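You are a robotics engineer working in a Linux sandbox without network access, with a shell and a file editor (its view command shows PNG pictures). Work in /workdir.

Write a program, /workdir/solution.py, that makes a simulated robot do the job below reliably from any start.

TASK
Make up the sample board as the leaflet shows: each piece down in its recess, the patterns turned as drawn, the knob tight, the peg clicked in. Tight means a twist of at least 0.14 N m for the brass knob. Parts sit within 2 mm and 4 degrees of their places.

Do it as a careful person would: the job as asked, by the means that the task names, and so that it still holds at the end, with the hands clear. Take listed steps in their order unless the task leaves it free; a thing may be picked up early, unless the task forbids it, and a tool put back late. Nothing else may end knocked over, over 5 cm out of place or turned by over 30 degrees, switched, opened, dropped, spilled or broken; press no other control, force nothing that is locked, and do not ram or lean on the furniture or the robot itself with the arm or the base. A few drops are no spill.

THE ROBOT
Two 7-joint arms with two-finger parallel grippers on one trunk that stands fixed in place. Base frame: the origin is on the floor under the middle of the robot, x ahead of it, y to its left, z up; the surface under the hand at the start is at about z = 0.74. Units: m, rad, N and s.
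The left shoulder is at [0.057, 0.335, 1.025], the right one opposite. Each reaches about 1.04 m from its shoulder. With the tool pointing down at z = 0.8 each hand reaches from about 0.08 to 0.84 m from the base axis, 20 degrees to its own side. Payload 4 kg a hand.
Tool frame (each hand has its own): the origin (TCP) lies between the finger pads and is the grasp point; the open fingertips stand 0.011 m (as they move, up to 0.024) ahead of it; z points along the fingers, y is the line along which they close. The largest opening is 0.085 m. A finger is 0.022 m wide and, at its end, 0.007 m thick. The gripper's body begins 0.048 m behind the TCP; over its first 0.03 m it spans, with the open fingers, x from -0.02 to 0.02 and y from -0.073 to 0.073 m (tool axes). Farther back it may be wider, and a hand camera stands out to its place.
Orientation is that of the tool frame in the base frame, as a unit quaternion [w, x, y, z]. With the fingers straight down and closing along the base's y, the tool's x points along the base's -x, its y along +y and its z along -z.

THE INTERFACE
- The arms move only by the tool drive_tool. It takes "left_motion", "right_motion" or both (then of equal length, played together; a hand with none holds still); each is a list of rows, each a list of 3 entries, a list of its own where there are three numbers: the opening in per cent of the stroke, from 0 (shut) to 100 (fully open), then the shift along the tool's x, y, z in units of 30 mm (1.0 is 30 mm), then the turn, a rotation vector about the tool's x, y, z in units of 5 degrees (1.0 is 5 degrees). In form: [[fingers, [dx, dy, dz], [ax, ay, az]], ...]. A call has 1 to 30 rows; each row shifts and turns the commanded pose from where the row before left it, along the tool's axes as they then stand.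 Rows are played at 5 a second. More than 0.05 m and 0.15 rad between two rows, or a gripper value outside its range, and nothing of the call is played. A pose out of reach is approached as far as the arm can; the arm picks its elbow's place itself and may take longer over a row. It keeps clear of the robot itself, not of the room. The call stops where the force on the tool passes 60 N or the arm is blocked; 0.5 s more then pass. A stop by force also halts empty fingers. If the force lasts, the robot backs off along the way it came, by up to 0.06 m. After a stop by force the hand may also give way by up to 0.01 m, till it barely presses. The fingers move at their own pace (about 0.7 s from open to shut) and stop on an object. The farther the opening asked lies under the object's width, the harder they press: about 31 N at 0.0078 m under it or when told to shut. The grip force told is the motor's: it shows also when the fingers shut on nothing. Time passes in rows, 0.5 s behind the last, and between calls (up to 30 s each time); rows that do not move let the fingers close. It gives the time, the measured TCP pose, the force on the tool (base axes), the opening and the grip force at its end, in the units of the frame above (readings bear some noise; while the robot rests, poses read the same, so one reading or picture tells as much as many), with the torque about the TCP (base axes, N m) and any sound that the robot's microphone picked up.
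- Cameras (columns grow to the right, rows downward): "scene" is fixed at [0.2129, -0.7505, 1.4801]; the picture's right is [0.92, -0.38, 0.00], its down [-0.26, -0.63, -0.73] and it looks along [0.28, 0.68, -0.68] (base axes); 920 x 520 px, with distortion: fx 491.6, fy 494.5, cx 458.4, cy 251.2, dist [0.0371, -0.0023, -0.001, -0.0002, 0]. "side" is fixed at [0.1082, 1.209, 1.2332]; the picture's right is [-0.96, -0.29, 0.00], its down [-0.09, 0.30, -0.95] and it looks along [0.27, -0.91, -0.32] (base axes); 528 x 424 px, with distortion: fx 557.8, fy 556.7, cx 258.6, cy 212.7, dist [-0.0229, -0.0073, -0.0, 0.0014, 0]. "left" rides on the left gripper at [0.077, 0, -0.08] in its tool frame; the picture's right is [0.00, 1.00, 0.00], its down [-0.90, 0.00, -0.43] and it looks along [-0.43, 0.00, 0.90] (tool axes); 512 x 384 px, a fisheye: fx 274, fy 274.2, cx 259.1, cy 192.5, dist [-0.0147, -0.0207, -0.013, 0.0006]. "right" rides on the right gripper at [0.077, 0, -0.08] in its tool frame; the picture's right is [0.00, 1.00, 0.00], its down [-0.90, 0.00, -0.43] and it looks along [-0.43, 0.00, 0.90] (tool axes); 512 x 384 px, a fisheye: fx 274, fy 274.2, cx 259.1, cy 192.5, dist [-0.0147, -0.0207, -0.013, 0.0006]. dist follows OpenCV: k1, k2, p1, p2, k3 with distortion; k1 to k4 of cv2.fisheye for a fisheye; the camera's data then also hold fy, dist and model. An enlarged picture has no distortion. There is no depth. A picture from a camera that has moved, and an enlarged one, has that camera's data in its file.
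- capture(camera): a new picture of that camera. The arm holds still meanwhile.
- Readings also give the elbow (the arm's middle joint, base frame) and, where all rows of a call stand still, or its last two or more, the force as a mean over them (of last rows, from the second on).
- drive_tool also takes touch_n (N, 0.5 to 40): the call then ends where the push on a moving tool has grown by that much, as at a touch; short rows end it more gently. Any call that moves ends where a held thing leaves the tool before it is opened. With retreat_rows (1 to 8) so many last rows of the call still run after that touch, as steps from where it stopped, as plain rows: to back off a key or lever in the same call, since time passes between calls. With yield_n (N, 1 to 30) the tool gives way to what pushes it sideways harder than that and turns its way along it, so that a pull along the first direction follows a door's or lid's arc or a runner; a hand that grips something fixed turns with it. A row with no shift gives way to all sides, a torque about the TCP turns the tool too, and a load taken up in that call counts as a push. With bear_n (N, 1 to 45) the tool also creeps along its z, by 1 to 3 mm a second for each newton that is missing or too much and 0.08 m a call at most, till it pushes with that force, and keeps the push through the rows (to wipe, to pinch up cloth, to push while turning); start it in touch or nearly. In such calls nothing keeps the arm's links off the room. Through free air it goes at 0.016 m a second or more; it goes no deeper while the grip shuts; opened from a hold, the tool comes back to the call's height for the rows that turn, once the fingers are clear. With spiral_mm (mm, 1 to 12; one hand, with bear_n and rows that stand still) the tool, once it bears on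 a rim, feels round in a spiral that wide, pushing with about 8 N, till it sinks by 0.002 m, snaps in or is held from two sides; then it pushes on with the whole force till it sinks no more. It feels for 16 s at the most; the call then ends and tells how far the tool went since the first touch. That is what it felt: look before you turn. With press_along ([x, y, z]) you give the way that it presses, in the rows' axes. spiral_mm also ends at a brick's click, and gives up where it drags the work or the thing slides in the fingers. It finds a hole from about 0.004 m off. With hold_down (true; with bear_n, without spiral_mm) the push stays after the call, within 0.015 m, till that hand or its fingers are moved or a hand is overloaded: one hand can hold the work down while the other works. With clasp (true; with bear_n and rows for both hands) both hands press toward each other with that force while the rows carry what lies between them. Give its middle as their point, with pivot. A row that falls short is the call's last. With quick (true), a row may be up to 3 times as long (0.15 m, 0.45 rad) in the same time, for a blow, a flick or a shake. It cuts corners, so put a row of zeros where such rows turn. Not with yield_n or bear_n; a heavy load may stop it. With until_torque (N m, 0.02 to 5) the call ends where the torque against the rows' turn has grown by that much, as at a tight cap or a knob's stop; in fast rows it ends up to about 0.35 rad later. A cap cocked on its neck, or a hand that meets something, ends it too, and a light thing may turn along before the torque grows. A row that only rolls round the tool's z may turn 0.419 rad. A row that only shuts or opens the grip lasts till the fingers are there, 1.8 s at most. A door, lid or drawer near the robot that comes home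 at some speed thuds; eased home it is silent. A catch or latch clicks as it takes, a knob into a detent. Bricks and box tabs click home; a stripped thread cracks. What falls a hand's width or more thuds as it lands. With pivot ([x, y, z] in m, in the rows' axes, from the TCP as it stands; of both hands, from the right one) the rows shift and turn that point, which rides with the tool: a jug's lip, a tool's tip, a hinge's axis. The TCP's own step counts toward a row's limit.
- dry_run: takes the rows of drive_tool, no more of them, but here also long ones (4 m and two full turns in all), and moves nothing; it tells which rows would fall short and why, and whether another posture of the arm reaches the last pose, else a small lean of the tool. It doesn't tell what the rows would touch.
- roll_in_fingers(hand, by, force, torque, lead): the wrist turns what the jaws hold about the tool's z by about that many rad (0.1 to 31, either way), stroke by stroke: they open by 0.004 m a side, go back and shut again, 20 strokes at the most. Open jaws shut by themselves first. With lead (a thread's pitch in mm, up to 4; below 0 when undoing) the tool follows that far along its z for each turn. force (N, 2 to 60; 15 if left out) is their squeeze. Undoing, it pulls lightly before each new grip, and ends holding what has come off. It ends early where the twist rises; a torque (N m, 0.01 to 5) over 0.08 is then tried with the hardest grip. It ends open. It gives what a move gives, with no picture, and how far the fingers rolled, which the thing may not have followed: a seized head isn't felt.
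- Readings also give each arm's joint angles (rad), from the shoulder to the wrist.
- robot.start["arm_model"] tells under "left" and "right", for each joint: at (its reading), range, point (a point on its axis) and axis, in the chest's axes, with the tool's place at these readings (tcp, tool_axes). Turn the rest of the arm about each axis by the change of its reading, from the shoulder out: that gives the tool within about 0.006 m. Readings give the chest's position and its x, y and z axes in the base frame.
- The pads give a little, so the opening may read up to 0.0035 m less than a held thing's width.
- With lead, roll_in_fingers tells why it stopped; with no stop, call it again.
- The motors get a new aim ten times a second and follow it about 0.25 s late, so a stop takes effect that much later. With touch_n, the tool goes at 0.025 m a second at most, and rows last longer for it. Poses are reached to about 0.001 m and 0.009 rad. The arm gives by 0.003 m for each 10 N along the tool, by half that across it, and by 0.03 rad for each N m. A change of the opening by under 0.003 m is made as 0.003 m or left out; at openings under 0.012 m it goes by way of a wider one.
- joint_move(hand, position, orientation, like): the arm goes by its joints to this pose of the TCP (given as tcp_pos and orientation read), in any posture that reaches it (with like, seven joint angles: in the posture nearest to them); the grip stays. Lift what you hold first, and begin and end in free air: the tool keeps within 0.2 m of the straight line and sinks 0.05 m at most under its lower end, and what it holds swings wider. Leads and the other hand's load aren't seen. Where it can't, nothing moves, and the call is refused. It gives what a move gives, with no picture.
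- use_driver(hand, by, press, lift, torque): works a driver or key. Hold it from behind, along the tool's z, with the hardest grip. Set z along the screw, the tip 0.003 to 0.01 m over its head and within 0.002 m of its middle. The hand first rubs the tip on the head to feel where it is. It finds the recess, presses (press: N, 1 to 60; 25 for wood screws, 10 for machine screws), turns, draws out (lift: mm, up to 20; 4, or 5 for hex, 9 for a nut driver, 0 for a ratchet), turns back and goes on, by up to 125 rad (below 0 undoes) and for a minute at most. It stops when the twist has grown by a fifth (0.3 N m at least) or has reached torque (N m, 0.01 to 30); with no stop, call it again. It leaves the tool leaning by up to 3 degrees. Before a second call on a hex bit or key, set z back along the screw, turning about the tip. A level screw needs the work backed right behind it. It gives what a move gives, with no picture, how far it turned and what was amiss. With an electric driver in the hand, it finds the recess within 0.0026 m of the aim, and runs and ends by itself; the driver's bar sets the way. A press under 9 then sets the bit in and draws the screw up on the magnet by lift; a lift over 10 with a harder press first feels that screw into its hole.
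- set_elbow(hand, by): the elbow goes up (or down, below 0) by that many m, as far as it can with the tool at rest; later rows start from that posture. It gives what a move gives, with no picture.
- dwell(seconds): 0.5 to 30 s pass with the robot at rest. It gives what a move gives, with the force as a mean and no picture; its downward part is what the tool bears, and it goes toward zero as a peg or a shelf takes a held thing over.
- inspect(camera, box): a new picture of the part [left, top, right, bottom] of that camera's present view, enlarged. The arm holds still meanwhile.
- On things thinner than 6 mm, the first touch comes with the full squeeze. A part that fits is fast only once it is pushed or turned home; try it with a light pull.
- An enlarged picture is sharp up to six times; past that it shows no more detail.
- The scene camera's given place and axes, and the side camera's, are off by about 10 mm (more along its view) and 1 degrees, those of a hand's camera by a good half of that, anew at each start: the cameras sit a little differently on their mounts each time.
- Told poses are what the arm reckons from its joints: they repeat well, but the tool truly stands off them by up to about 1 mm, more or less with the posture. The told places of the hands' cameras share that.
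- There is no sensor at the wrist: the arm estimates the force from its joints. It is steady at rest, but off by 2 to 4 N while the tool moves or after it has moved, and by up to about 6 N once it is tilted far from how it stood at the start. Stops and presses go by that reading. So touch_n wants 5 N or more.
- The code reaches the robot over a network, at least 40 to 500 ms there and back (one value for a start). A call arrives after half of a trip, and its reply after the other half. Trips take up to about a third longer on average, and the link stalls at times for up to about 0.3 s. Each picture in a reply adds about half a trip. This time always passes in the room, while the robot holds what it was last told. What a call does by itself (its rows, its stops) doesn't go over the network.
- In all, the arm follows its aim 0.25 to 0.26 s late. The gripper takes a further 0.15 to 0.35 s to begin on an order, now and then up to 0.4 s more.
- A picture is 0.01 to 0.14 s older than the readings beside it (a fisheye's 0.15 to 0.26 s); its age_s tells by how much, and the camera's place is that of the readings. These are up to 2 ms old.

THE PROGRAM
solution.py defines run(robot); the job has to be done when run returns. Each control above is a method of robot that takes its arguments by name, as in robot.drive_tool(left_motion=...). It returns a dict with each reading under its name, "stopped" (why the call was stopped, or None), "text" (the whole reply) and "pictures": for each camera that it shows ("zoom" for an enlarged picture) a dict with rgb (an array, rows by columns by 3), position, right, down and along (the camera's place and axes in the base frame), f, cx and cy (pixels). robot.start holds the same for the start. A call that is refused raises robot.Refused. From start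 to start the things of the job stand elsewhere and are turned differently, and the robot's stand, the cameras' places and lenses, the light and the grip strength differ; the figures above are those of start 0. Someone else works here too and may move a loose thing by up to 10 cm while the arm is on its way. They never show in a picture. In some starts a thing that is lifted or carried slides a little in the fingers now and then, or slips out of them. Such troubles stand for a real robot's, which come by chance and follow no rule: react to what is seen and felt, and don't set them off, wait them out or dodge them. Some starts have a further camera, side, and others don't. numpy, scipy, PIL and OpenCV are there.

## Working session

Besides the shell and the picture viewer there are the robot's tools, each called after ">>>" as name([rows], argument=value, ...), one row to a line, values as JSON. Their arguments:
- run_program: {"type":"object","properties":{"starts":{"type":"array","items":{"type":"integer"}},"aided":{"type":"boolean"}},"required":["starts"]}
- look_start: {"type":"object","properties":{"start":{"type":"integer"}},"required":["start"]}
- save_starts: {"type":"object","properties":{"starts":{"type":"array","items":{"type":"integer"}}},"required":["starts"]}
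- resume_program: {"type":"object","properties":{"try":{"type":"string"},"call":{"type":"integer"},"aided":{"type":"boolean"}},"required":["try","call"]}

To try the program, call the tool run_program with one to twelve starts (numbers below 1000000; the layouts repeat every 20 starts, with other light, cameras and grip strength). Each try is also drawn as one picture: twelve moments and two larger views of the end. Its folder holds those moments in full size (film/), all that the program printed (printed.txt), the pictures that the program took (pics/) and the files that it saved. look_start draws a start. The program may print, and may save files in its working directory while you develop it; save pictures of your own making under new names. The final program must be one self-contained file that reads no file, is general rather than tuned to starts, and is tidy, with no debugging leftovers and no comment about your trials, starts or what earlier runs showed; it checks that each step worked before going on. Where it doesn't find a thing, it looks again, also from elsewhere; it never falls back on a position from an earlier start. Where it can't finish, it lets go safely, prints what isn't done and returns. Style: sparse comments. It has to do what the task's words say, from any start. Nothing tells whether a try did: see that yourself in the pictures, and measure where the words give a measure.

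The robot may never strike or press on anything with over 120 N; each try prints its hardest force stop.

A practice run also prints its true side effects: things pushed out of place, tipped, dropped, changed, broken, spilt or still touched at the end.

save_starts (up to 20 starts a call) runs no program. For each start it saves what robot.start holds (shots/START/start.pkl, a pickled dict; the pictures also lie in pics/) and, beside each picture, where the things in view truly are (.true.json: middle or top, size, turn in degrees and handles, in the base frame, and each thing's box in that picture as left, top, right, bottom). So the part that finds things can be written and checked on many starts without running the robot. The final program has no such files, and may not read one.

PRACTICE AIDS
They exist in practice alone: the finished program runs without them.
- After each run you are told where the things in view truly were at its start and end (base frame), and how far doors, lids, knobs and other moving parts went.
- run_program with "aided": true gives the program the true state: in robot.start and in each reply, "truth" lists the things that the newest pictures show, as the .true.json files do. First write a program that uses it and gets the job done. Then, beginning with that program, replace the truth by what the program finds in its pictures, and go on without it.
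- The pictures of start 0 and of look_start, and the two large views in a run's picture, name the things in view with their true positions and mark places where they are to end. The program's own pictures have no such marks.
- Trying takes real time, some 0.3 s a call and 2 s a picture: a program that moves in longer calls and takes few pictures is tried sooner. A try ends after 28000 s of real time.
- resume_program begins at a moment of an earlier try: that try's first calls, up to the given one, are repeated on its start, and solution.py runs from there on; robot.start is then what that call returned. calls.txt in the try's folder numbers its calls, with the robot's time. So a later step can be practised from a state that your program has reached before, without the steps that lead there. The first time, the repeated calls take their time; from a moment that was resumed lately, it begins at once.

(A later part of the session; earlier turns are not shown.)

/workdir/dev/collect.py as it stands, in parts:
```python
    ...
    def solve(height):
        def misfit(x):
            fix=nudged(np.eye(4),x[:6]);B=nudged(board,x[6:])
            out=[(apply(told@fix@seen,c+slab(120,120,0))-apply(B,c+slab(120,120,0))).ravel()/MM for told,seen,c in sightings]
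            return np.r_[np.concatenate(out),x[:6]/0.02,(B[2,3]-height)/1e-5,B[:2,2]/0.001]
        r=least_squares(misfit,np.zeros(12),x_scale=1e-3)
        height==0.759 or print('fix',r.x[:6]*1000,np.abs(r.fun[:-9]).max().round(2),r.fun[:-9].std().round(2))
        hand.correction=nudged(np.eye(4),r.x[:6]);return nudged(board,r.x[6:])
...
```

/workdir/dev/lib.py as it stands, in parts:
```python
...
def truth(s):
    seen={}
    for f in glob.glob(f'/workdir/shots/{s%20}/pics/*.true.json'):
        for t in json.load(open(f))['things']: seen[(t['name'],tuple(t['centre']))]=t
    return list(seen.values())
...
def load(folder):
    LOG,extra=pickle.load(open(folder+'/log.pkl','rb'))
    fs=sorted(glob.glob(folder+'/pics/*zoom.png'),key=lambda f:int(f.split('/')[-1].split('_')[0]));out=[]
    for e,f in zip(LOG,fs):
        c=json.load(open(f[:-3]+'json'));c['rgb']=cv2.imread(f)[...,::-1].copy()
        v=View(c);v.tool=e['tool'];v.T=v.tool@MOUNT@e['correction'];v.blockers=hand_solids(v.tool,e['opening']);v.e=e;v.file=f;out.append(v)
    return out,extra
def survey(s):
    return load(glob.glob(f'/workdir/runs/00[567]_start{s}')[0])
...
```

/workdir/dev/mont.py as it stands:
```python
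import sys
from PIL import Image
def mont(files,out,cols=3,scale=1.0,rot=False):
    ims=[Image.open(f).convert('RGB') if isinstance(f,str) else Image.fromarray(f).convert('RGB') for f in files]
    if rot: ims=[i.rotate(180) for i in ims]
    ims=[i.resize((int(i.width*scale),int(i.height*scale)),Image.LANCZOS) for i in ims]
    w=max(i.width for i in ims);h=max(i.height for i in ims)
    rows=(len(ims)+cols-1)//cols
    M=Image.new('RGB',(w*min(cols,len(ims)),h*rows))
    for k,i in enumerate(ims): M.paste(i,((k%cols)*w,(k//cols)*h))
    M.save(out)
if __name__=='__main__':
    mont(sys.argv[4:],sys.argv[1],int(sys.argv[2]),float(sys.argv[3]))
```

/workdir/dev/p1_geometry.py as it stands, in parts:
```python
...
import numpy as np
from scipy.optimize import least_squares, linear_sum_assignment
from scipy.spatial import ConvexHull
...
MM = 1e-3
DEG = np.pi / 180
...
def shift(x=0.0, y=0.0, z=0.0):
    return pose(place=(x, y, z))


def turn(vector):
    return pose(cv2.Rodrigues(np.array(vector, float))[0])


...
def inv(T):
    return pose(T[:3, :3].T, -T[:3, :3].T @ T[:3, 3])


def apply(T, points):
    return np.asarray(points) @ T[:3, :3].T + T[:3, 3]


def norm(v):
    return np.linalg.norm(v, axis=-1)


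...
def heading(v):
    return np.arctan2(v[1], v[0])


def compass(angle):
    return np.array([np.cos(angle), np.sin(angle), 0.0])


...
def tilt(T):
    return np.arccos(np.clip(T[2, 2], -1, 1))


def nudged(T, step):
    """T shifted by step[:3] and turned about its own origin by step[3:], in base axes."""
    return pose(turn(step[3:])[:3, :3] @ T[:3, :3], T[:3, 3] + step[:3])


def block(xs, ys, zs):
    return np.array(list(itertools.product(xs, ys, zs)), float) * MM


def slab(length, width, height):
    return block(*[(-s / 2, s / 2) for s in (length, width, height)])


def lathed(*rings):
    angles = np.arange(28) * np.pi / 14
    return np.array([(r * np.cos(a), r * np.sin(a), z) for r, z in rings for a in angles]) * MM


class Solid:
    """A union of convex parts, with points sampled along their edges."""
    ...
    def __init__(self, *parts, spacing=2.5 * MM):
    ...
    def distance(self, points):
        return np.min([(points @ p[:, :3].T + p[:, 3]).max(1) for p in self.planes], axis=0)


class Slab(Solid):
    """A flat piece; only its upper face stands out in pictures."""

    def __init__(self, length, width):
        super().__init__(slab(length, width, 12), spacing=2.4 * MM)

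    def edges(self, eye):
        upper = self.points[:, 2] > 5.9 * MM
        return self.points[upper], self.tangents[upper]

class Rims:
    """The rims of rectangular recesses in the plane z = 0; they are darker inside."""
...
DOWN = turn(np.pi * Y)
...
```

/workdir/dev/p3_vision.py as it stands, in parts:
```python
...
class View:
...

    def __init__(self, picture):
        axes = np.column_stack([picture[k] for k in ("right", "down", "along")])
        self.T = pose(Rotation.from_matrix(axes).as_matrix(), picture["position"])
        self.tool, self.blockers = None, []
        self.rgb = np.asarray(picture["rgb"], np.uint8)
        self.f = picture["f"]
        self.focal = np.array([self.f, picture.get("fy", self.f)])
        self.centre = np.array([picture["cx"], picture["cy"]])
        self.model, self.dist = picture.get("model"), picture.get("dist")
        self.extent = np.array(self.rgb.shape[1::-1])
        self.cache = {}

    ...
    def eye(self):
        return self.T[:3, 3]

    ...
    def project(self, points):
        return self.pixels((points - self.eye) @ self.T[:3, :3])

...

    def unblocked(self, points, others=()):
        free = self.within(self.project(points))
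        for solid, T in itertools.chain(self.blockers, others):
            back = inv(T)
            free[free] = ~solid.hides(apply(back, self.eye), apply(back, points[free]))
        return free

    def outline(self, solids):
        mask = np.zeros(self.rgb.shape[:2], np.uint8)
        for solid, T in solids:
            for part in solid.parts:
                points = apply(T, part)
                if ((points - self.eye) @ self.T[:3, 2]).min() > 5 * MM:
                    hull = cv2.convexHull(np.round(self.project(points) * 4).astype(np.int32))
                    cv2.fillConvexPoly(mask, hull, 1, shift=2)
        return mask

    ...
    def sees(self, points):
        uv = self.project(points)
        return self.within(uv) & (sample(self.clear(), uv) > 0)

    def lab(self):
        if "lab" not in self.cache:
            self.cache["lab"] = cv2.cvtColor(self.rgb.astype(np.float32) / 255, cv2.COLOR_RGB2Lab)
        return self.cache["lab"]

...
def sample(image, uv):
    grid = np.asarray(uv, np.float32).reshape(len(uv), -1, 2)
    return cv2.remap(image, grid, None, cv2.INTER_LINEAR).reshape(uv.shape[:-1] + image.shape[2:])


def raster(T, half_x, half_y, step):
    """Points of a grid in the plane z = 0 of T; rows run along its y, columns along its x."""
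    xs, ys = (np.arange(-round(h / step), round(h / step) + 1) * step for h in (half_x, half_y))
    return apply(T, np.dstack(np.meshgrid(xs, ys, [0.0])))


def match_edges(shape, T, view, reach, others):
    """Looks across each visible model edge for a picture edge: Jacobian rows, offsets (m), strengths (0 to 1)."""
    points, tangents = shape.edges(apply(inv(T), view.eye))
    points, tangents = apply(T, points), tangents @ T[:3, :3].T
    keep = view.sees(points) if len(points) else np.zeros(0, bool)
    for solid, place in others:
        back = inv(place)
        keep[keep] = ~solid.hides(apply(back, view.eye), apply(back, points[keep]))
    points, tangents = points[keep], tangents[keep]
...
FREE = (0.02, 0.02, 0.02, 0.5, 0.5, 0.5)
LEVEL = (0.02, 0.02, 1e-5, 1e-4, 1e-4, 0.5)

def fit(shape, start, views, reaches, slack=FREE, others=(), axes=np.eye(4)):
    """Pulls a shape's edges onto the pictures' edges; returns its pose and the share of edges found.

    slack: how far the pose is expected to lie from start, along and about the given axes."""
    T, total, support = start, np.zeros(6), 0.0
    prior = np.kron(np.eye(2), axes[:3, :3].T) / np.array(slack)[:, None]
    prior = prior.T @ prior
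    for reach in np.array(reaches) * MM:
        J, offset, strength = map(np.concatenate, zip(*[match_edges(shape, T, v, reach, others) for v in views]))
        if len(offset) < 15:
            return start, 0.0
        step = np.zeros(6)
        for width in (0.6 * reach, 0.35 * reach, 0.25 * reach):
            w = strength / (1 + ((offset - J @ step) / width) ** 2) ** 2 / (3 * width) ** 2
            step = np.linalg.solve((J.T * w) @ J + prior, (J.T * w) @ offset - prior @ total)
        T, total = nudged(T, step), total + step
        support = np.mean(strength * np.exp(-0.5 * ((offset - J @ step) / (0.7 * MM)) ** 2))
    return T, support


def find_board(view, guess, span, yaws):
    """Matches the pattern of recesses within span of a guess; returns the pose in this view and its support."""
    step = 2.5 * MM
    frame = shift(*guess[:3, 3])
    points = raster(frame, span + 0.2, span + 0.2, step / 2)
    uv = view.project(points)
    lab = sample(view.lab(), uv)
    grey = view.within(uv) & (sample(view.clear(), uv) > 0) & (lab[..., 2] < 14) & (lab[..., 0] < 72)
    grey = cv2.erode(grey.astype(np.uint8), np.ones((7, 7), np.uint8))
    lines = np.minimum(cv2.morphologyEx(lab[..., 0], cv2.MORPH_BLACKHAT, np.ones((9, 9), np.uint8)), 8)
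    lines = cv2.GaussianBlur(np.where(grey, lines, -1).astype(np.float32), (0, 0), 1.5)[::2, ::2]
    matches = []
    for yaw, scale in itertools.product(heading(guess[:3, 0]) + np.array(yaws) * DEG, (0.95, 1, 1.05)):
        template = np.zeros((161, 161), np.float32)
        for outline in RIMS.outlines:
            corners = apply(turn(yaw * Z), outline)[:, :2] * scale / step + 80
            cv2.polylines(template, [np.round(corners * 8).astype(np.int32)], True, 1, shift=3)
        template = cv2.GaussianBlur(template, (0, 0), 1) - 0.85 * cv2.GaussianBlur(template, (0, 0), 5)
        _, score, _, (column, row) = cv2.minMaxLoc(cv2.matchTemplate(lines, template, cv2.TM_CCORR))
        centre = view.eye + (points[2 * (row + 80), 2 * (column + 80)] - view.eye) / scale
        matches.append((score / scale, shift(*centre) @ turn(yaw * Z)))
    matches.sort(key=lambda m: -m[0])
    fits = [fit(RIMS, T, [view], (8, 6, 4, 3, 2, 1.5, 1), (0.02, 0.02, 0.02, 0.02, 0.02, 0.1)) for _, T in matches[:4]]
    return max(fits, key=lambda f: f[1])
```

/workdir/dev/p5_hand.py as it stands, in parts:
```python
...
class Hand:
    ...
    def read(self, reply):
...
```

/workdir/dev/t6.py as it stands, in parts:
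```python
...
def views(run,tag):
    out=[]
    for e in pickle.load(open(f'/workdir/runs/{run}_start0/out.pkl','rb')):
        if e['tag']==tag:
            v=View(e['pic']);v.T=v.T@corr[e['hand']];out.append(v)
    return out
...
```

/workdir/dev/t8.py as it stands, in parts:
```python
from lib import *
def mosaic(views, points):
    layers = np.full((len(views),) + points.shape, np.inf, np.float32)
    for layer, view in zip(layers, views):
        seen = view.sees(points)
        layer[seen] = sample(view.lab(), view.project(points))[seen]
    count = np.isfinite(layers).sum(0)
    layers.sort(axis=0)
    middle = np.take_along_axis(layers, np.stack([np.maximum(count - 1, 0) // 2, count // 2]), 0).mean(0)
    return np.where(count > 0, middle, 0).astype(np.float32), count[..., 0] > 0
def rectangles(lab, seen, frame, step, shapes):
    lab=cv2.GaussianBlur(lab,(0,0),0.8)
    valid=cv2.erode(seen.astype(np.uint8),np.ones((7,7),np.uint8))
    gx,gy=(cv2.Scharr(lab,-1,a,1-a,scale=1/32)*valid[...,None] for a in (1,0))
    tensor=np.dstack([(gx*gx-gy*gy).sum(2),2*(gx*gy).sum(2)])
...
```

```bash
cd /workdir/dev && export OMP_NUM_THREADS=1 OPENBLAS_NUM_THREADS=1 && python3 - <<'E'
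s=open('p3_vision.py').read()
a=s.index('def fit(');b=s.index('def find_board')
s=s[:a]+'''def fit(shape, start, views, reaches, slack=FREE, others=(), axes=np.eye(4)):
    """Pulls a shape's edges onto the pictures' edges; returns its pose and the share of edges found.

    reaches: how far (mm) to look for an edge in each round.
    slack: how far the pose is expected to lie from start, along and about the given axes."""
    T, total, support = start, np.zeros(6 + 3 * len(views)), 0.0
    # Each picture may be off by a little, the more so the farther the shape lies from the hand.
    doubt = [1e-5 if len(views) == 1 else 0.3 * MM + 0.004 * norm(v.tool[:3, 3] - T[:3, 3]) for v in views]
    prior = np.diag(1 / np.r_[slack, np.repeat(doubt, 3)])
    prior[:6, :6] = prior[:6, :6] @ np.kron(np.eye(2), axes[:3, :3].T)
    prior = prior.T @ prior
    for reach in np.array(reaches) * MM:
        matches = [match_edges(shape, shift(*off) @ T, v, reach, others) for v, off in zip(views, total[6:].reshape(-1, 3))]
        J, offset, strength = map(np.concatenate, zip(*matches))
        if len(offset) < 15:
            return start, 0.0
        J = np.hstack([J, block_diag(*[m[0][:, :3] for m in matches])])
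        step = np.zeros(len(total))
        for width in (0.6 * reach, 0.35 * reach, 0.25 * reach):
            w = strength / (1 + ((offset - J @ step) / width) ** 2) ** 2 / (3 * width) ** 2
            step = np.linalg.solve((J.T * w) @ J + prior, (J.T * w) @ offset - prior @ total)
        T, total = nudged(T, step[:6]), total + step
        support = np.mean(strength * np.exp(-0.5 * ((offset - J @ step) / max(0.6 * MM, 0.4 * reach)) ** 2))
    return T, support


def best_fit(shape, starts, views, reaches, slack=FREE, others=()):
    """Fits from every start, and follows up the most promising."""
    if len(starts) > 3:
        rough = sorted((fit(shape, T, views, reaches[:3], slack, others) for T in starts), key=lambda f: -f[1])
        starts, reaches = [T for T, _ in rough[:3]], reaches[1:]
    return max((fit(shape, T, views, reaches, slack, others) for T in starts), key=lambda f: f[1])


'''+s[b:]
open('p3_vision.py','w').write(s)
s=open('p1_geometry.py').read()
s=s.replace('from scipy.optimize','from scipy.linalg import block_diag\nfrom scipy.optimize')
s=s.replace('''    def __init__(self, length, width):
        super().__init__(slab(length, width, 12), spacing=2.4 * MM)

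    def edges(self, eye):
        upper = self.points[:, 2] > 5.9 * MM
''','''    def __init__(self, length, width, height=12, spacing=2.4 * MM):
        super().__init__(slab(length, width, height), spacing=spacing)

    def edges(self, eye):
        upper = self.points[:, 2] > 0.499 * self.size[2]
''')
open('p1_geometry.py','w').write(s)
E
cat > t15.py <<'E'
from t8 import *
LEAF=Slab(420,297,2,.01)
ims=[]
for s in range(20):
    V,B=survey(s);b=B['right'];t0=time.time()
    v=[v for v in V if v.e['tag']=='leaflet'][1]
    T,sup=best_fit(LEAF,[b@shift(u,w,-.014)@turn(a*Z)@turn(60*DEG*X)@shift(y=.1485) for u in (-.12,-.06,0,.06,.12) for w in (.17,.22,.27) for a in (-.2,0,.2)],[v],(40,25,15,10,6,4,4),(.1,.1,1e-5,1e-4,1e-4,.5))
    T2,sup2=fit(LEAF,T,[v],(6,4,4,3))
    o=[s,apply(inv(b)@T,(0,-.1485,0))*1000,round(sup,2),apply(inv(b)@T2,(0,-.1485,0))*1000,round(tilt(T2)/DEG,1),round(sup2,2)]
    for h,sg in(('left',-1),('right',1)):
        vs=[v for v in V if v.e['tag']=='survey' and v.e['hand']==h]
        M,sup=best_fit(Slab(255,280,9,.008),[B[h]@shift(sg*u,w,-.0145)@turn(a*Z) for u in(.29,.33) for w in(-.02,.02) for a in(-.12,.12)],vs,(30,20,12,8,5,3),(.1,.1,1e-5,1e-4,1e-4,.5))
        if s<4:
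            x=[255,280]
            for k in (0,1,0,1):
                r=[]
                for d in range(-10,11,2):
                    y=list(x);y[k]+=d;f=fit(Slab(*y,9,.008),M,vs,(6,4,3,2),LEVEL);r.append((f[1],y,f[0]))
                sup,x,M=max(r,key=lambda q:q[0])
            o.append(x)
        o+=[np.round((inv(b)@M)[:2,3]*1000),round(heading((inv(b)@M)[:,0])/DEG),round(sup,2)]
    print(*o,round(time.time()-t0,1))
E
python3 t15.py
```

```text
0 [-23.61 217.26 -13.99] 0.79 [-24.04 217.87 -14.17] 61.0 0.87 [265, 292] [-328.    1.] 1 0.55 [261, 290] [313. -14.] 0 0.62 3.0
1 [ 35.18 247.15 -14.  ] 0.87 [ 36.61 247.49 -14.95] 59.8 0.84 [261, 266] [-321.  -30.] -2 0.55 [263, 262] [314.  12.] -4 0.62 2.6
2 [-13.23 243.09 -13.99] 0.76 [-16.03 243.2  -13.62] 60.5 0.81 [261, 290] [-330.    7.] 1 0.61 [261, 292] [322.  12.] 9 0.65 2.5
3 [  6.86 233.82 -14.  ] 0.77 [  3.69 233.77 -13.32] 60.2 0.83 [261, 272] [-312.   27.] -7 0.53 [261, 290] [310. -42.] -7 0.76 2.7
4 [-55.95 215.36 -14.  ] 0.43 [-56.44 218.4  -16.08] 61.8 0.59 [-310.   -5.] 0 0.53 [321.   8.] -1 0.44 1.0
5 [104.57 192.8  -14.01] 0.77 [103.88 194.2  -15.17] 60.1 0.81 [-320.   11.] 0 0.46 [318. -15.] 1 0.41 0.9
6 [-37.28 180.58 -13.99] 0.74 [-39.12 179.97 -12.95] 60.3 0.8 [-326.   -3.] 0 0.44 [319. -24.] 2 0.47 0.9
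7 [-59.41 187.2  -14.  ] 0.84 [-60.48 187.32 -14.13] 60.4 0.86 [-316.   -6.] 0 0.45 [316.  -5.] 0 0.44 1.0
8 [-32.83 171.69 -14.  ] 0.79 [-34.17 171.66 -13.66] 60.2 0.8 [-320.   10.] -2 0.46 [325. -25.] 0 0.39 0.9
9 [ 57.89 188.35 -14.  ] 0.81 [ 57.12 189.38 -15.11] 60.2 0.83 [-310.  -29.] -3 0.43 [317. -15.] 0 0.48 0.9
10 [ -0.8  215.35 -14.  ] 0.77 [ -2.99 216.08 -14.55] 60.4 0.8 [-307.    3.] -4 0.36 [316.  -6.] -3 0.41 0.9
11 [ -6.5  250.59 -13.99] 0.85 [ -6.58 252.12 -15.26] 61.1 0.91 [-319.  -14.] -1 0.41 [317.  13.] 0 0.42 1.0
12 [ 58.72 225.48 -14.  ] 0.77 [ 57.62 226.81 -15.43] 60.0 0.79 [-299.   22.] 5 0.3 [301.  17.] 0 0.48 0.9
13 [-98.42 203.21 -13.99] 0.41 [-97.09 207.27 -17.44] 63.2 0.63 [-316.   -6.] 0 0.5 [317. -24.] 3 0.38 0.9
14 [-12.59 220.09 -14.  ] 0.78 [-15.32 221.31 -15.5 ] 60.3 0.82 [-327.   -2.] 8 0.55 [334.  -8.] 1 0.5 0.9
15 [ -0.4  215.39 -14.  ] 0.75 [ -2.36 214.84 -12.72] 60.2 0.78 [-322.  -27.] 0 0.4 [310. -20.] 1 0.46 0.9
16 [ -6.72 213.61 -14.  ] 0.75 [ -6.13 214.34 -14.29] 61.1 0.85 [-312.    4.] 4 0.43 [317.  20.] 6 0.29 0.9
17 [ 66.41 214.32 -14.  ] 0.78 [ 65.06 215.4  -14.33] 60.3 0.82 [-322.  -17.] -8 0.35 [318. -16.] 0 0.44 0.9
18 [-81.26 217.8  -14.  ] 0.72 [-81.94 217.72 -13.21] 61.1 0.88 [-314.  -16.] -5 0.43 [316. -21.] 6 0.38 0.9
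19 [-132.62  192.72  -14.  ] 0.54 [-134.9   185.56   -7.  ] 58.3 0.73 [-316.   -2.] 0 0.45 [311.  -9.] 3 0.3 0.9
```

```bash
cd /workdir/dev && export OMP_NUM_THREADS=1 OPENBLAS_NUM_THREADS=1 && cat > t16.py <<'E'
from lib import *
D={**pickle.load(open('/tmp/det0.pkl','rb')),**pickle.load(open('/tmp/det10.pkl','rb'))}
from collections import defaultdict
rgb=lambda l:cv2.cvtColor(np.float32(l).reshape(1,1,3),cv2.COLOR_Lab2RGB)[0,0]
lab=lambda l:cv2.cvtColor(np.float32(l).reshape(1,1,3),cv2.COLOR_RGB2Lab)[0,0]
print(np.mean([rgb(e['grey']) for e in D.values()],0),np.mean([rgb(e['table']) for e in D.values()],0))
for ref in ('grey','table'):
    G=defaultdict(list);nom=np.mean([rgb(e[ref]) for e in D.values()],0)*.85
    for k,e in D.items():
        g=nom/rgb(e[ref])
        G['table'].append(lab(rgb(e['table'])*g));G['grey'].append(lab(rgb(e['grey'])*g))
        for sc,n,F,sup,col,d in e['found']:
            loc=apply(inv(e['B']),F[:3,3])*1000
            if sup<.5 or not -215<loc[1]<200 or sc<.44:continue
            if d[0]>6 and n in('trim','tile'):continue
            G[d[1] if d[0]<6 else n].append(lab(rgb(np.median(col.reshape(-1,3),0))*g))
    for n,L in G.items(): print(ref,n,np.mean(L,0),np.std(L,0),np.min(L,0),np.max(L,0))
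E
python3 t16.py
```

```text
[0.42 0.44 0.45] [0.83 0.73 0.56]
grey table [66.08  2.9  22.12] [3.04 1.28 2.62] [60.36  1.06 14.75] [70.97  6.12 25.56]
grey grey [39.7  -0.98 -1.95] [0. 0. 0.] [39.7  -0.98 -1.95] [39.7  -0.98 -1.95]
grey yellow paint sample [76.89 -8.97 53.68] [3.17 1.91 8.43] [ 70.5  -12.27  37.66] [82.12 -5.59 69.14]
grey patterned tile [77.25 -6.29 45.79] [ 4.04  2.12 11.06] [ 70.18 -11.22  19.09] [85.27 -0.58 66.2 ]
grey white tile [82.18 -0.11  1.67] [4.97 1.5  3.26] [70.45 -4.33 -5.23] [95.23  3.73  8.17]
grey cream paint sample [80.98 -1.8   8.88] [4.71 1.48 4.23] [74.87 -4.36  2.91] [91.81  1.22 20.08]
grey marble [68.47  0.49  0.1 ] [4.64 0.46 1.34] [60.32 -0.55 -2.  ] [75.56  1.47  2.22]
grey paint [64.67  7.98 53.4 ] [2.66 3.32 3.28] [59.46  2.78 47.22] [70.73 16.05 58.02]
grey brass trim [61.08  2.25 37.8 ] [6.69 2.76 3.12] [46.81 -4.97 28.25] [74.63  6.55 41.08]
grey wood [68.6   2.18 20.25] [3.28 1.29 3.44] [62.59  0.42 12.91] [73.38  5.14 24.89]
table table [65.81  2.84 21.83] [0. 0. 0.] [65.81  2.84 21.83] [65.81  2.84 21.83]
table grey [39.75 -1.06 -2.  ] [1.99 0.47 2.  ] [36.65 -2.17 -4.95] [43.72  0.02  3.28]
table yellow paint sample [76.92 -9.65 52.78] [2.18 1.55 7.28] [ 73.69 -14.2   39.45] [83.32 -6.94 67.77]
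table patterned tile [77.04 -6.43 45.63] [2.41 1.8  9.43] [ 72.08 -10.92  23.47] [82.61 -0.97 62.53]
table white tile [82.02 -0.05  1.38] [3.15 1.19 4.08] [76.46 -3.44 -7.39] [89.61  2.97 12.66]
table cream paint sample [80.61 -1.87 10.06] [2.97 1.21 3.31] [76.37 -3.97  4.73] [86.    0.45 16.59]
table marble [67.88  0.39  1.42] [3.19 0.57 3.2 ] [61.77 -0.88 -2.88] [74.88  1.44  7.98]
table paint [64.8   7.47 53.04] [1.68 2.15 2.2 ] [61.61  3.94 47.88] [67.78 12.73 56.03]
table brass trim [61.48  1.75 37.3 ] [6.2  2.55 2.44] [47.19 -3.41 30.02] [72.8   7.28 39.59]
table wood [68.23  2.3  21.51] [1.78 0.4  1.26] [62.73  1.72 18.66] [70.94  3.27 23.59]
```

```bash
cd /workdir/dev && export OMP_NUM_THREADS=1 OPENBLAS_NUM_THREADS=1 && cat > p2_kit.py <<'E'
# ---------------------------------------------------------------- the kit (mm; u right and v up in the leaflet's plan)

BOARD_HEIGHT, RECESS_DEPTH, MAT_HEIGHT, STUD_HEIGHT = 19 * MM, 5 * MM, 9 * MM, 12 * MM
BOARD = Solid(block((-143, 143), (-145, 145), (-19, 0)), spacing=0.02)
STUD = Solid(lathed((3, 0), (3, 11.3), (2.3, 12)), spacing=0.7 * MM)
LEAFLET = Slab(420, 297, 2, spacing=0.01)
TILE, PAINT = Slab(45, 45), Slab(60, 40)
SHAPES = {
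    "white": TILE, "patterned": TILE, "cream": PAINT, "yellow": PAINT, "orange": PAINT,
    "trim": Slab(195, 12), "marble": Slab(52, 40), "wood": Slab(70, 40),
    "knob": Solid(lathed((13.5, -1), (16, 1.5), (16, 11), (14, 13)), lathed((9, -14), (9, -1)), spacing=1.6 * MM),
    "peg": Solid(lathed((12, 13), (12, 18), (11, 19)), lathed((7.5, -7), (7.5, 13)),
                 block((-7.9, 7.9), (-7.9, 7.9), (-19, -7)), spacing=1.6 * MM),
}
# Lab colours, once the picture is balanced on the grey board.
COLOURS = {
    "white": (82, 1, 4), "patterned": (77, -5, 47), "cream": (81, 0, 12), "yellow": (77, -7, 55), "orange": (65, 10, 54),
    "trim": (61, 4, 40), "marble": (68, 2, 3), "wood": (68, 4, 23), "knob": (52, 5, 40), "peg": (12, 0, 0),
}
COLUMNS = (-105, -55, -5, 45)
RIMS = Rims([(u, 103, 61.7, 41.7) for u in (-97, -30, 37)]
            + [(u, v, 46.7, 46.7) for v in (42, -48, -110) for u in COLUMNS]
            + [(-30, -3, 196.6, 13.7), (108, -22, 41.7, 53.7), (108, -97.5, 41.7, 71.7), (108, 103, 17.6, 17.6)])
STUD_PLACE = shift(108 * MM, 42 * MM)

# The leaflet's steps: kind, u, v and the allowed turns. A patterned tile's disc is centred on its corner (+x, +y).
ANY_TURN = (0, 90, 180, 270)
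STEPS = (
    [("trim", -30, -3, (0, 180))] + [("white", u, v, ANY_TURN) for v in (-48, -110) for u in COLUMNS],
    [(kind, u, 103, (0, 180)) for kind, u in (("cream", -97), ("yellow", -30), ("orange", 37))]
    + [("patterned", u, 42, (angle,)) for u, angle in zip(COLUMNS, (270, 180, 0, 90))],
    [("marble", 108, -22, (90, 270)), ("wood", 108, -97.5, (90, 270)),
     ("knob", 108, 42, range(0, 360, 30)), ("peg", 108, 103, ANY_TURN)],
)


E
python3 - <<'E'
s=open('p3_vision.py').read()
s=s.replace('''    def __init__(self, picture):
''','''    def __init__(self, picture, gain=1.0):
''').replace('''        self.tool, self.blockers = None, []
''','''        self.tool, self.blockers, self.gain = None, [], gain
''').replace('''cv2.cvtColor(self.rgb.astype(np.float32) / 255, cv2.COLOR_RGB2Lab)''','''cv2.cvtColor(np.float32(self.rgb * self.gain / 255), cv2.COLOR_RGB2Lab)''')
a=s.index('    def unblocked');b=s.index('    def outline')
s=s[:a]+s[b:]
s=s.replace('''def match_edges''','''def mosaic(views, points):
    """The median colour of the points over the views, and whether each is seen at all."""
    layers = np.full((len(views),) + points.shape, np.inf, np.float32)
    for layer, view in zip(layers, views):
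        seen = view.sees(points)
        layer[seen] = sample(view.lab(), view.project(points))[seen]
    count = np.isfinite(layers).sum(0)
    layers.sort(axis=0)
    middle = np.take_along_axis(layers, np.stack([np.maximum(count - 1, 0) // 2, count // 2]), 0).mean(0)
    return np.float32(np.where(count > 0, middle, 0)), count[..., 0] > 0


def match_edges''')
open('p3_vision.py','w').write(s)
E
cat > p4_find.py <<'E'
# ---------------------------------------------------------------- what lies where

class Part:
    def __init__(self, kind, T):
        self.kind, self.shape, self.T = kind, SHAPES[kind], T

    @property
    def place(self):
        return self.T[:3, 3]


class Plan:
    """The table as seen from straight above, pieced together from several views."""
    step = 1.5 * MM

    def __init__(self, views, frame, half_x, half_y):
        self.frame, self.points = frame, raster(frame, half_x, half_y, self.step)
        self.lab, self.seen = mosaic(views, self.points)
        self.chroma = norm(self.lab[..., 1:])
        self.half = int(np.hypot(*self.seen.shape)) // 2

    def turned(self, image, yaw):
        R = turn(yaw * Z)[:2, :2]
        M = np.c_[R, np.array(self.seen.shape[::-1]) // 2 - R @ (self.half, self.half)]
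        return cv2.warpAffine(np.float32(image), M, (2 * self.half + 1,) * 2, flags=cv2.INTER_LINEAR | cv2.WARP_INVERSE_MAP)

    def pose_at(self, yaw, column, row):
        return self.frame @ turn(yaw * Z) @ shift((column - self.half) * self.step, (row - self.half) * self.step)

    def rectangles(self, shapes):
        """Places where edges outline one of the shapes: (score, shape, pose), the best first."""
        valid = cv2.erode(np.uint8(self.seen), np.ones((7, 7), np.uint8))[..., None]
        gx, gy = (cv2.Scharr(cv2.GaussianBlur(self.lab, (0, 0), 0.7), -1, a, 1 - a, scale=1 / 32) * valid for a in (1, 0))
        tensor = np.dstack([(gx * gx - gy * gy).sum(2), 2 * (gx * gy).sum(2)])
        found = []
        for yaw in np.arange(0, 180, 3) * DEG:
            g = self.turned(tensor @ compass(2 * yaw)[:2], yaw)
            g = np.sign(g) / (1 + 2.2 / np.sqrt(np.abs(g) + 1e-6))
            ends = cv2.GaussianBlur(cv2.dilate(g, np.ones((1, 3))), (5, 1), 1)
            sides = cv2.GaussianBlur(cv2.dilate(-g, np.ones((3, 1))), (1, 5), 1)
            for shape in shapes:
                a, b = np.round(shape.size[:2] / self.step / 2).astype(int)
                end, side = cv2.blur(ends, (1, 2 * b - 1)), cv2.blur(sides, (2 * a - 1, 1))
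                four = np.array([np.roll(end, a, 1), np.roll(end, -a, 1), np.roll(side, b, 0), np.roll(side, -b, 0)])
                score = (four.mean(0) + four.min(0)) / 2
                found += [(score[r, c], shape, self.pose_at(yaw, c, r)) for r, c in peaks_of(score, 0.3, 11)]
        kept = []
        for score, shape, T in sorted(found, key=lambda f: -f[0]):
            if not any(norm(K[:3, 3] - T[:3, 3]) < 0.02 and (s is shape or best > score + 0.15) for best, s, K in kept):
                kept.append((score, shape, T))
        return kept

    def blobs(self, kind):
        """Places that stand out from their surroundings as dark (the peg) or as brass (the knob), the best first."""
        lightness, yellowness = self.lab[..., 0], self.lab[..., 2]
        trait = (30 - lightness) / 15 if kind == "peg" else (yellowness / (lightness + 16) - 0.2) / 0.3
        trait = np.float32(np.clip(trait, 0, 1) * self.seen)
        score = cv2.GaussianBlur(trait, (0, 0), 6 * MM / self.step) - cv2.GaussianBlur(trait, (0, 0), 20 * MM / self.step)
        return [self.points[r, c] for r, c in peaks_of(score, 0.1, 15)]


def peaks_of(score, least, apart):
    spots = np.argwhere((score > least) & (score == cv2.dilate(score, np.ones((apart, apart)))))
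    return sorted(map(tuple, spots), key=lambda spot: -score[spot])


def identify(shape, T, views):
    """The flat part of this shape whose colours lie at T, or None."""
    points = raster(shift(z=shape.size[2] / 2), *(shape.size[:2] / 2 - 3 * MM), 1.5 * MM)
    lab, seen = mosaic(views, apply(T, points))
    if seen.mean() < 0.4:
        return None
    lab, points = lab[seen], points[seen]
    kinds = [kind for kind in SHAPES if SHAPES[kind] is shape]
    if shape is TILE:
        contrasts = []
        for angle in ANY_TURN:
            disc = norm(points - apply(turn(angle * DEG * Z), TILE.size / 2)) < TILE.size[0]
            contrasts.append(lab[disc, 2].mean() - lab[~disc, 2].mean() if 0.05 < disc.mean() < 0.95 else 0)
        kinds = ["white"]
        if max(contrasts) > 8:
            kinds, T = ["patterned"], T @ turn(ANY_TURN[np.argmax(contrasts)] * DEG * Z)
    colour = np.median(lab, axis=0)
    off, kind = min((norm((colour - COLOURS[k]) / (8, 3.5, 3 + 0.16 * COLOURS[k][2])), k) for k in kinds)
    return Part(kind, T) if off < 3.2 and (kind != "trim" or colour[2] > 0.33 * (colour[0] + 16)) else None


def tipped(shape, T):
    """The pose, and the same tipped over each edge as on the rim of a mat."""
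    leans = [sign * min(0.3, 0.016 / length) * axis for axis, length in ((Y, shape.size[0]), (X, shape.size[1]))
             for sign in (1, -1) if length > 0.02]
    return [T] + [T @ shift(z=6 * MM) @ turn(lean) @ shift(z=-6 * MM) for lean in leans]


def slack_of(shape):
    return (0.02, 0.02, 0.02, 0.05 if shape.size[1] < 0.02 else 0.4, 0.4, 0.4)


class Bench:
    """What is known of the table: the board, the mats, the leaflet and the parts."""

    def __init__(self, board):
        self.board, self.mats, self.leaflet = board, [], []
        self.loose, self.fitted = [], []

    @property
    def table(self):
        return self.board[2, 3] - BOARD_HEIGHT

    def solids(self, but=None):
        fixed = [(BOARD, self.board), (STUD, self.board @ STUD_PLACE)] + self.mats + self.leaflet
        return fixed + [(p.shape, p.T) for p in self.loose + self.fitted if p is not but]

    def floor(self, place):
        probe = [(*place[:2], self.table + 4 * MM)]
        under = [(s, T) for s, T in [(BOARD, self.board)] + self.mats if s.distance(apply(inv(T), probe))[0] < 0]
        return max([self.table] + [apply(T, s.corners)[:, 2].max() for s, T in under])

    def find_leaflet(self, plan, views):
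        paper = (plan.chroma < 14) & (plan.lab[..., 0] > 52) & (apply(inv(self.board), plan.points)[..., 1] > 0.13)
        width = round(LEAFLET.size[0] / plan.step)
        template = np.pad(np.ones((14, width), np.float32), ((14, 0), (30, 30)), constant_values=-1)
        matches = []
        for yaw in np.arange(-30, 31, 2) * DEG:
            _, score, _, (c, r) = cv2.minMaxLoc(cv2.matchTemplate(plan.turned(paper, yaw), template, cv2.TM_CCORR))
            matches.append((score / (14 * width), plan.pose_at(yaw, c + 30 + width / 2, r + 14)))
        score, foot = max(matches, key=lambda m: m[0])
        if score > 0.4:
            guess = foot @ shift(z=-14 * MM) @ turn(60 * DEG * X) @ shift(y=LEAFLET.size[1] / 2)
            self.leaflet = [(LEAFLET, fit(LEAFLET, guess, views, (16, 10, 6, 4), LEVEL)[0])]

    def find_mats(self, plan):
        beside = BOARD.distance(apply(inv(self.board), plan.points)) > 8 * MM
        grey = np.uint8(plan.seen & beside & (plan.chroma < 11) & (abs(plan.lab[..., 0] - 43) < 15))
        count, labels, stats, _ = cv2.connectedComponentsWithStats(cv2.morphologyEx(grey, cv2.MORPH_OPEN, np.ones((7, 7))))
        self.mats = []
        for label in range(1, count):
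            if stats[label, cv2.CC_STAT_AREA] * plan.step ** 2 < 0.025:
                continue
            points = plan.points[labels == label][::3]
            boxes = [(np.percentile(apply(turn(-yaw * Z), points)[:, :2], (0.7, 99.3), axis=0), yaw)
                     for yaw in np.arange(0, 90, 0.5) * DEG]
            box, yaw = min(boxes, key=lambda b: np.ptp(b[0], axis=0).sum())
            size = np.ptp(box, axis=0) / MM + 12
            if 200 < size.min() and size.max() < 360:
                T = turn(yaw * Z) @ shift(*box.mean(0), self.table + MAT_HEIGHT / 2)
                self.mats.append((Slab(*size, MAT_HEIGHT / MM, spacing=0.01), T))

    def taken(self, shape, T, parts):
        """Whether the shape would lie within one of the parts, or behind the leaflet."""
        middle = apply(T, np.vstack([np.zeros(3), 0.5 * slab(*shape.size / MM)]))
        for sheet, S in self.leaflet:
            x, _, z = apply(inv(S), (*T[:2, 3], self.table))
            if z < 0 and abs(x) < sheet.size[0] / 2:
                return True
        return any(p.shape.distance(apply(inv(p.T), middle)).min() < -1 * MM for p in parts)

    def stances(self, kind, place):
        """The ways in which the knob or the peg may rest at a place."""
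        yaws = np.array((0, 30, 60) if kind == "peg" else (0,)) * DEG
        turns = [turn(yaw * Z) @ end for yaw in yaws for end in (np.eye(4), DOWN)]
        turns += [turn(yaw * Z) @ turn((82 if kind == "peg" else 90) * DEG * X) for yaw in np.arange(0, 360, 30) * DEG]
        return [shift(*place[:2], self.floor(place) - apply(T, SHAPES[kind].corners)[:, 2].min()) @ T for T in turns]

    def missing(self):
        kinds = [kind for step in STEPS for kind, *_ in step]
        for part in self.loose + self.fitted:
            kinds.remove(part.kind)
        return kinds

    def find_parts(self, plan, views):
        """Adds those of the missing parts that the views show."""
        known, found = self.loose + self.fitted, []
        for score, shape, T in plan.rectangles({SHAPES[k] for k in self.missing() if isinstance(SHAPES[k], Slab)}):
            T = T @ shift(z=-6 * MM)
            if not self.taken(shape, T, known) and identify(shape, T, views):
                near = nearest(views, T[:3, 3])
                T, support = best_fit(shape, tipped(shape, T), near, (6, 4, 3, 2, 1.5, 1.5), slack_of(shape))
                part = identify(shape, T, near)
                if part and support > 0.45 and support + score > 0.9 and T[2, 3] > self.table:
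                    found.append((support + score, part))
        for merit, part in sorted(found, key=lambda f: -f[0]):
            if part.kind in self.missing() and not self.taken(part.shape, part.T, self.loose + self.fitted):
                part.merit = merit
                self.loose.append(part)
        for kind in {"knob", "peg"}.intersection(self.missing()):
            shape, known = SHAPES[kind], self.loose + self.fitted
            places = [p for p in plan.blobs(kind) if not self.taken(STUD, shift(*p - 5 * MM * Z), known)]
            fits = [best_fit(shape, self.stances(kind, p), nearest(views, p), (8, 6, 4, 3, 2, 1.5), slack_of(shape))
                    for p in places[:3]]
            T, support = max(fits, key=lambda f: f[1], default=(None, 0))
            if support > 0.3:
                self.loose.append(Part(kind, T))
                self.loose[-1].merit = sorted(round(f[1],2) for f in fits)


def nearest(views, place, count=5):
    seeing = [v for v in views if v.sees(place[None])[0]] or views
    return sorted(seeing, key=lambda v: norm(v.eye - place))[:count]


E
python3 - <<'E'
s=open('/workdir/dev/p3_vision.py').read()
s=s.replace('''        rough = sorted((fit(shape, T, views, reaches[:3], slack, others) for T in starts), key=lambda f: -f[1])''','''        rough = sorted((fit(shape, T, views, reaches[:3], slack, others, T) for T in starts), key=lambda f: -f[1])''').replace("return max((fit(shape, T, views, reaches, slack, others) for","return max((fit(shape, T, views, reaches, slack, others, T) for").replace('"""Fits from every start, and follows up the most promising."""','"""Fits from every start, with the slack in its own axes, and follows up the most promising."""')
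open('/workdir/dev/p3_vision.py','w').write(s)
E
cat >> lib.py <<'E'
def balanced(s):
    V,B=survey(s)
    for h in B:
        if h not in('left','right'): continue
        P=raster(B[h],.13,.13,.005)
        g=0.37*255/np.median(np.vstack([sample(v.rgb,v.project(P))[v.sees(P)] for v in V if v.e['tag']=='cal' and v.e['hand']==h]),axis=0)
        for v in V:
            if v.e['hand']==h: v.gain=g
    return V,B
def planpic(plan,bench):
    im=np.clip(cv2.cvtColor(plan.lab,cv2.COLOR_Lab2RGB)*290,0,255).astype('u1')
    px=lambda P:(apply(inv(plan.frame),P)[...,:2]/plan.step+np.array(plan.seen.shape[::-1])//2).round().astype(np.int32)
    for sh,T in bench.solids():
        for part in sh.parts: cv2.polylines(im,[cv2.convexHull(px(apply(T,part)))],True,(255,0,0))
    for p in bench.loose:
        if p.kind=='patterned': cv2.circle(im,tuple(px(apply(p.T,(.02,.02,0)))),3,(0,0,255),-1)
    im=im[::-1].copy()
    for p in bench.loose:
        u,v=px(p.place);cv2.putText(im,p.kind[:2]+'%d'%(tilt(p.T)/DEG),(u-14,len(im)-v+4),0,.38,(0,0,200) if p.kind!='peg' else (0,255,255))
    return im
E
cat > t17.py <<'E'
from lib import *
for s in map(int,sys.argv[1:]):
    V,B=balanced(s);vs=[v for v in V if v.e['tag']=='survey'];t0=time.time()
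    b=Bench(B['left']);plan=Plan(vs,b.board,.6,.32);b.find_leaflet(plan,vs);b.find_mats(plan);t1=time.time();b.find_parts(plan,vs)
    E=[]
    for t in truth(s):
        c=[p for p in b.loose if p.kind in t['name']]
        if c: p=min(c,key=lambda p:norm(p.place-t['centre']));E.append([*(p.place-t['centre'])*1000,tilt(p.T)/DEG-t.get('tilt',0)])
    print(s,'%.0f %.0f'%(t1-t0,time.time()-t1),b.missing(),[np.round(apply(inv(b.board)@T,(0,-.1485,0))[:2]*1000) for _,T in b.leaflet],[np.round(m.size[:2]*1000) for m,_ in b.mats],np.abs(E).max(0).round(1),[(p.kind,np.round(p.merit,2).tolist()) for p in b.loose if p.kind in('knob','peg') or p.merit<1.25],flush=True)
    cv2.imwrite(f'/tmp/plan{s}.png',planpic(plan,b)[...,::-1])
    pickle.dump((b.board,[(m.size,T) for m,T in b.mats],[T for _,T in b.leaflet],[(p.kind,p.T) for p in b.loose]),open(f'/tmp/bench{s}.pkl','wb'))
E
time (python3 t17.py $(seq 0 9) > /tmp/o1 & python3 t17.py $(seq 10 19) > /tmp/o2; wait); cat /tmp/o1 /tmp/o2 | sed 's/array//g'; python3 mont.py ../pics/a.png 2 1 /tmp/plan{0,1,3,4,7,8}.png
```

```text
Traceback (most recent call last):
  File "/workdir/dev/t17.py", line 4, in <module>
    b=Bench(B['left']);plan=Plan(vs,b.board,.6,.32);b.find_leaflet(plan,vs);b.find_mats(plan);t1=time.time();b.find_parts(plan,vs)
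                                                                            ~~~~~~~~~~~^^^^^^
  File "/workdir/dev/p4_find.py", line 134, in find_mats
    grey = np.uint8(plan.seen & beside & (plan.chroma < 11) & (abs(plan.lab[..., 0] - 43) < 15))
                    ~~~~~~~~~~^~~~~~~~
ValueError: operands could not be broadcast together with shapes (427,801) (427,6) 
Traceback (most recent call last):
  File "/workdir/dev/t17.py", line 4, in <module>
    b=Bench(B['left']);plan=Plan(vs,b.board,.6,.32);b.find_leaflet(plan,vs);b.find_mats(plan);t1=time.time();b.find_parts(plan,vs)
                                                                            ~~~~~~~~~~~^^^^^^
  File "/workdir/dev/p4_find.py", line 134, in find_mats
    grey = np.uint8(plan.seen & beside & (plan.chroma < 11) & (abs(plan.lab[..., 0] - 43) < 15))
                    ~~~~~~~~~~^~~~~~~~
ValueError: operands could not be broadcast together with shapes (427,801) (427,6) 

real	0m2.895s
user	0m4.820s
sys	0m0.542s
Traceback (most recent call last):
  File "/workdir/dev/mont.py", line 13, in <module>
    mont(sys.argv[4:],sys.argv[1],int(sys.argv[2]),float(sys.argv[3]))
    ~~~~^^^^^^^^^^^^^^^^^^^^^^^^^^^^^^^^^^^^^^^^^^^^^^^^^^^^^^^^^^^^^^
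  File "/workdir/dev/mont.py", line 4, in mont
    ims=[Image.open(f).convert('RGB') if isinstance(f,str) else Image.fromarray(f).convert('RGB') for f in files]
         ~~~~~~~~~~^^^
FileNotFoundError: [Errno 2] No such file or directory: '/tmp/plan0.png'
```

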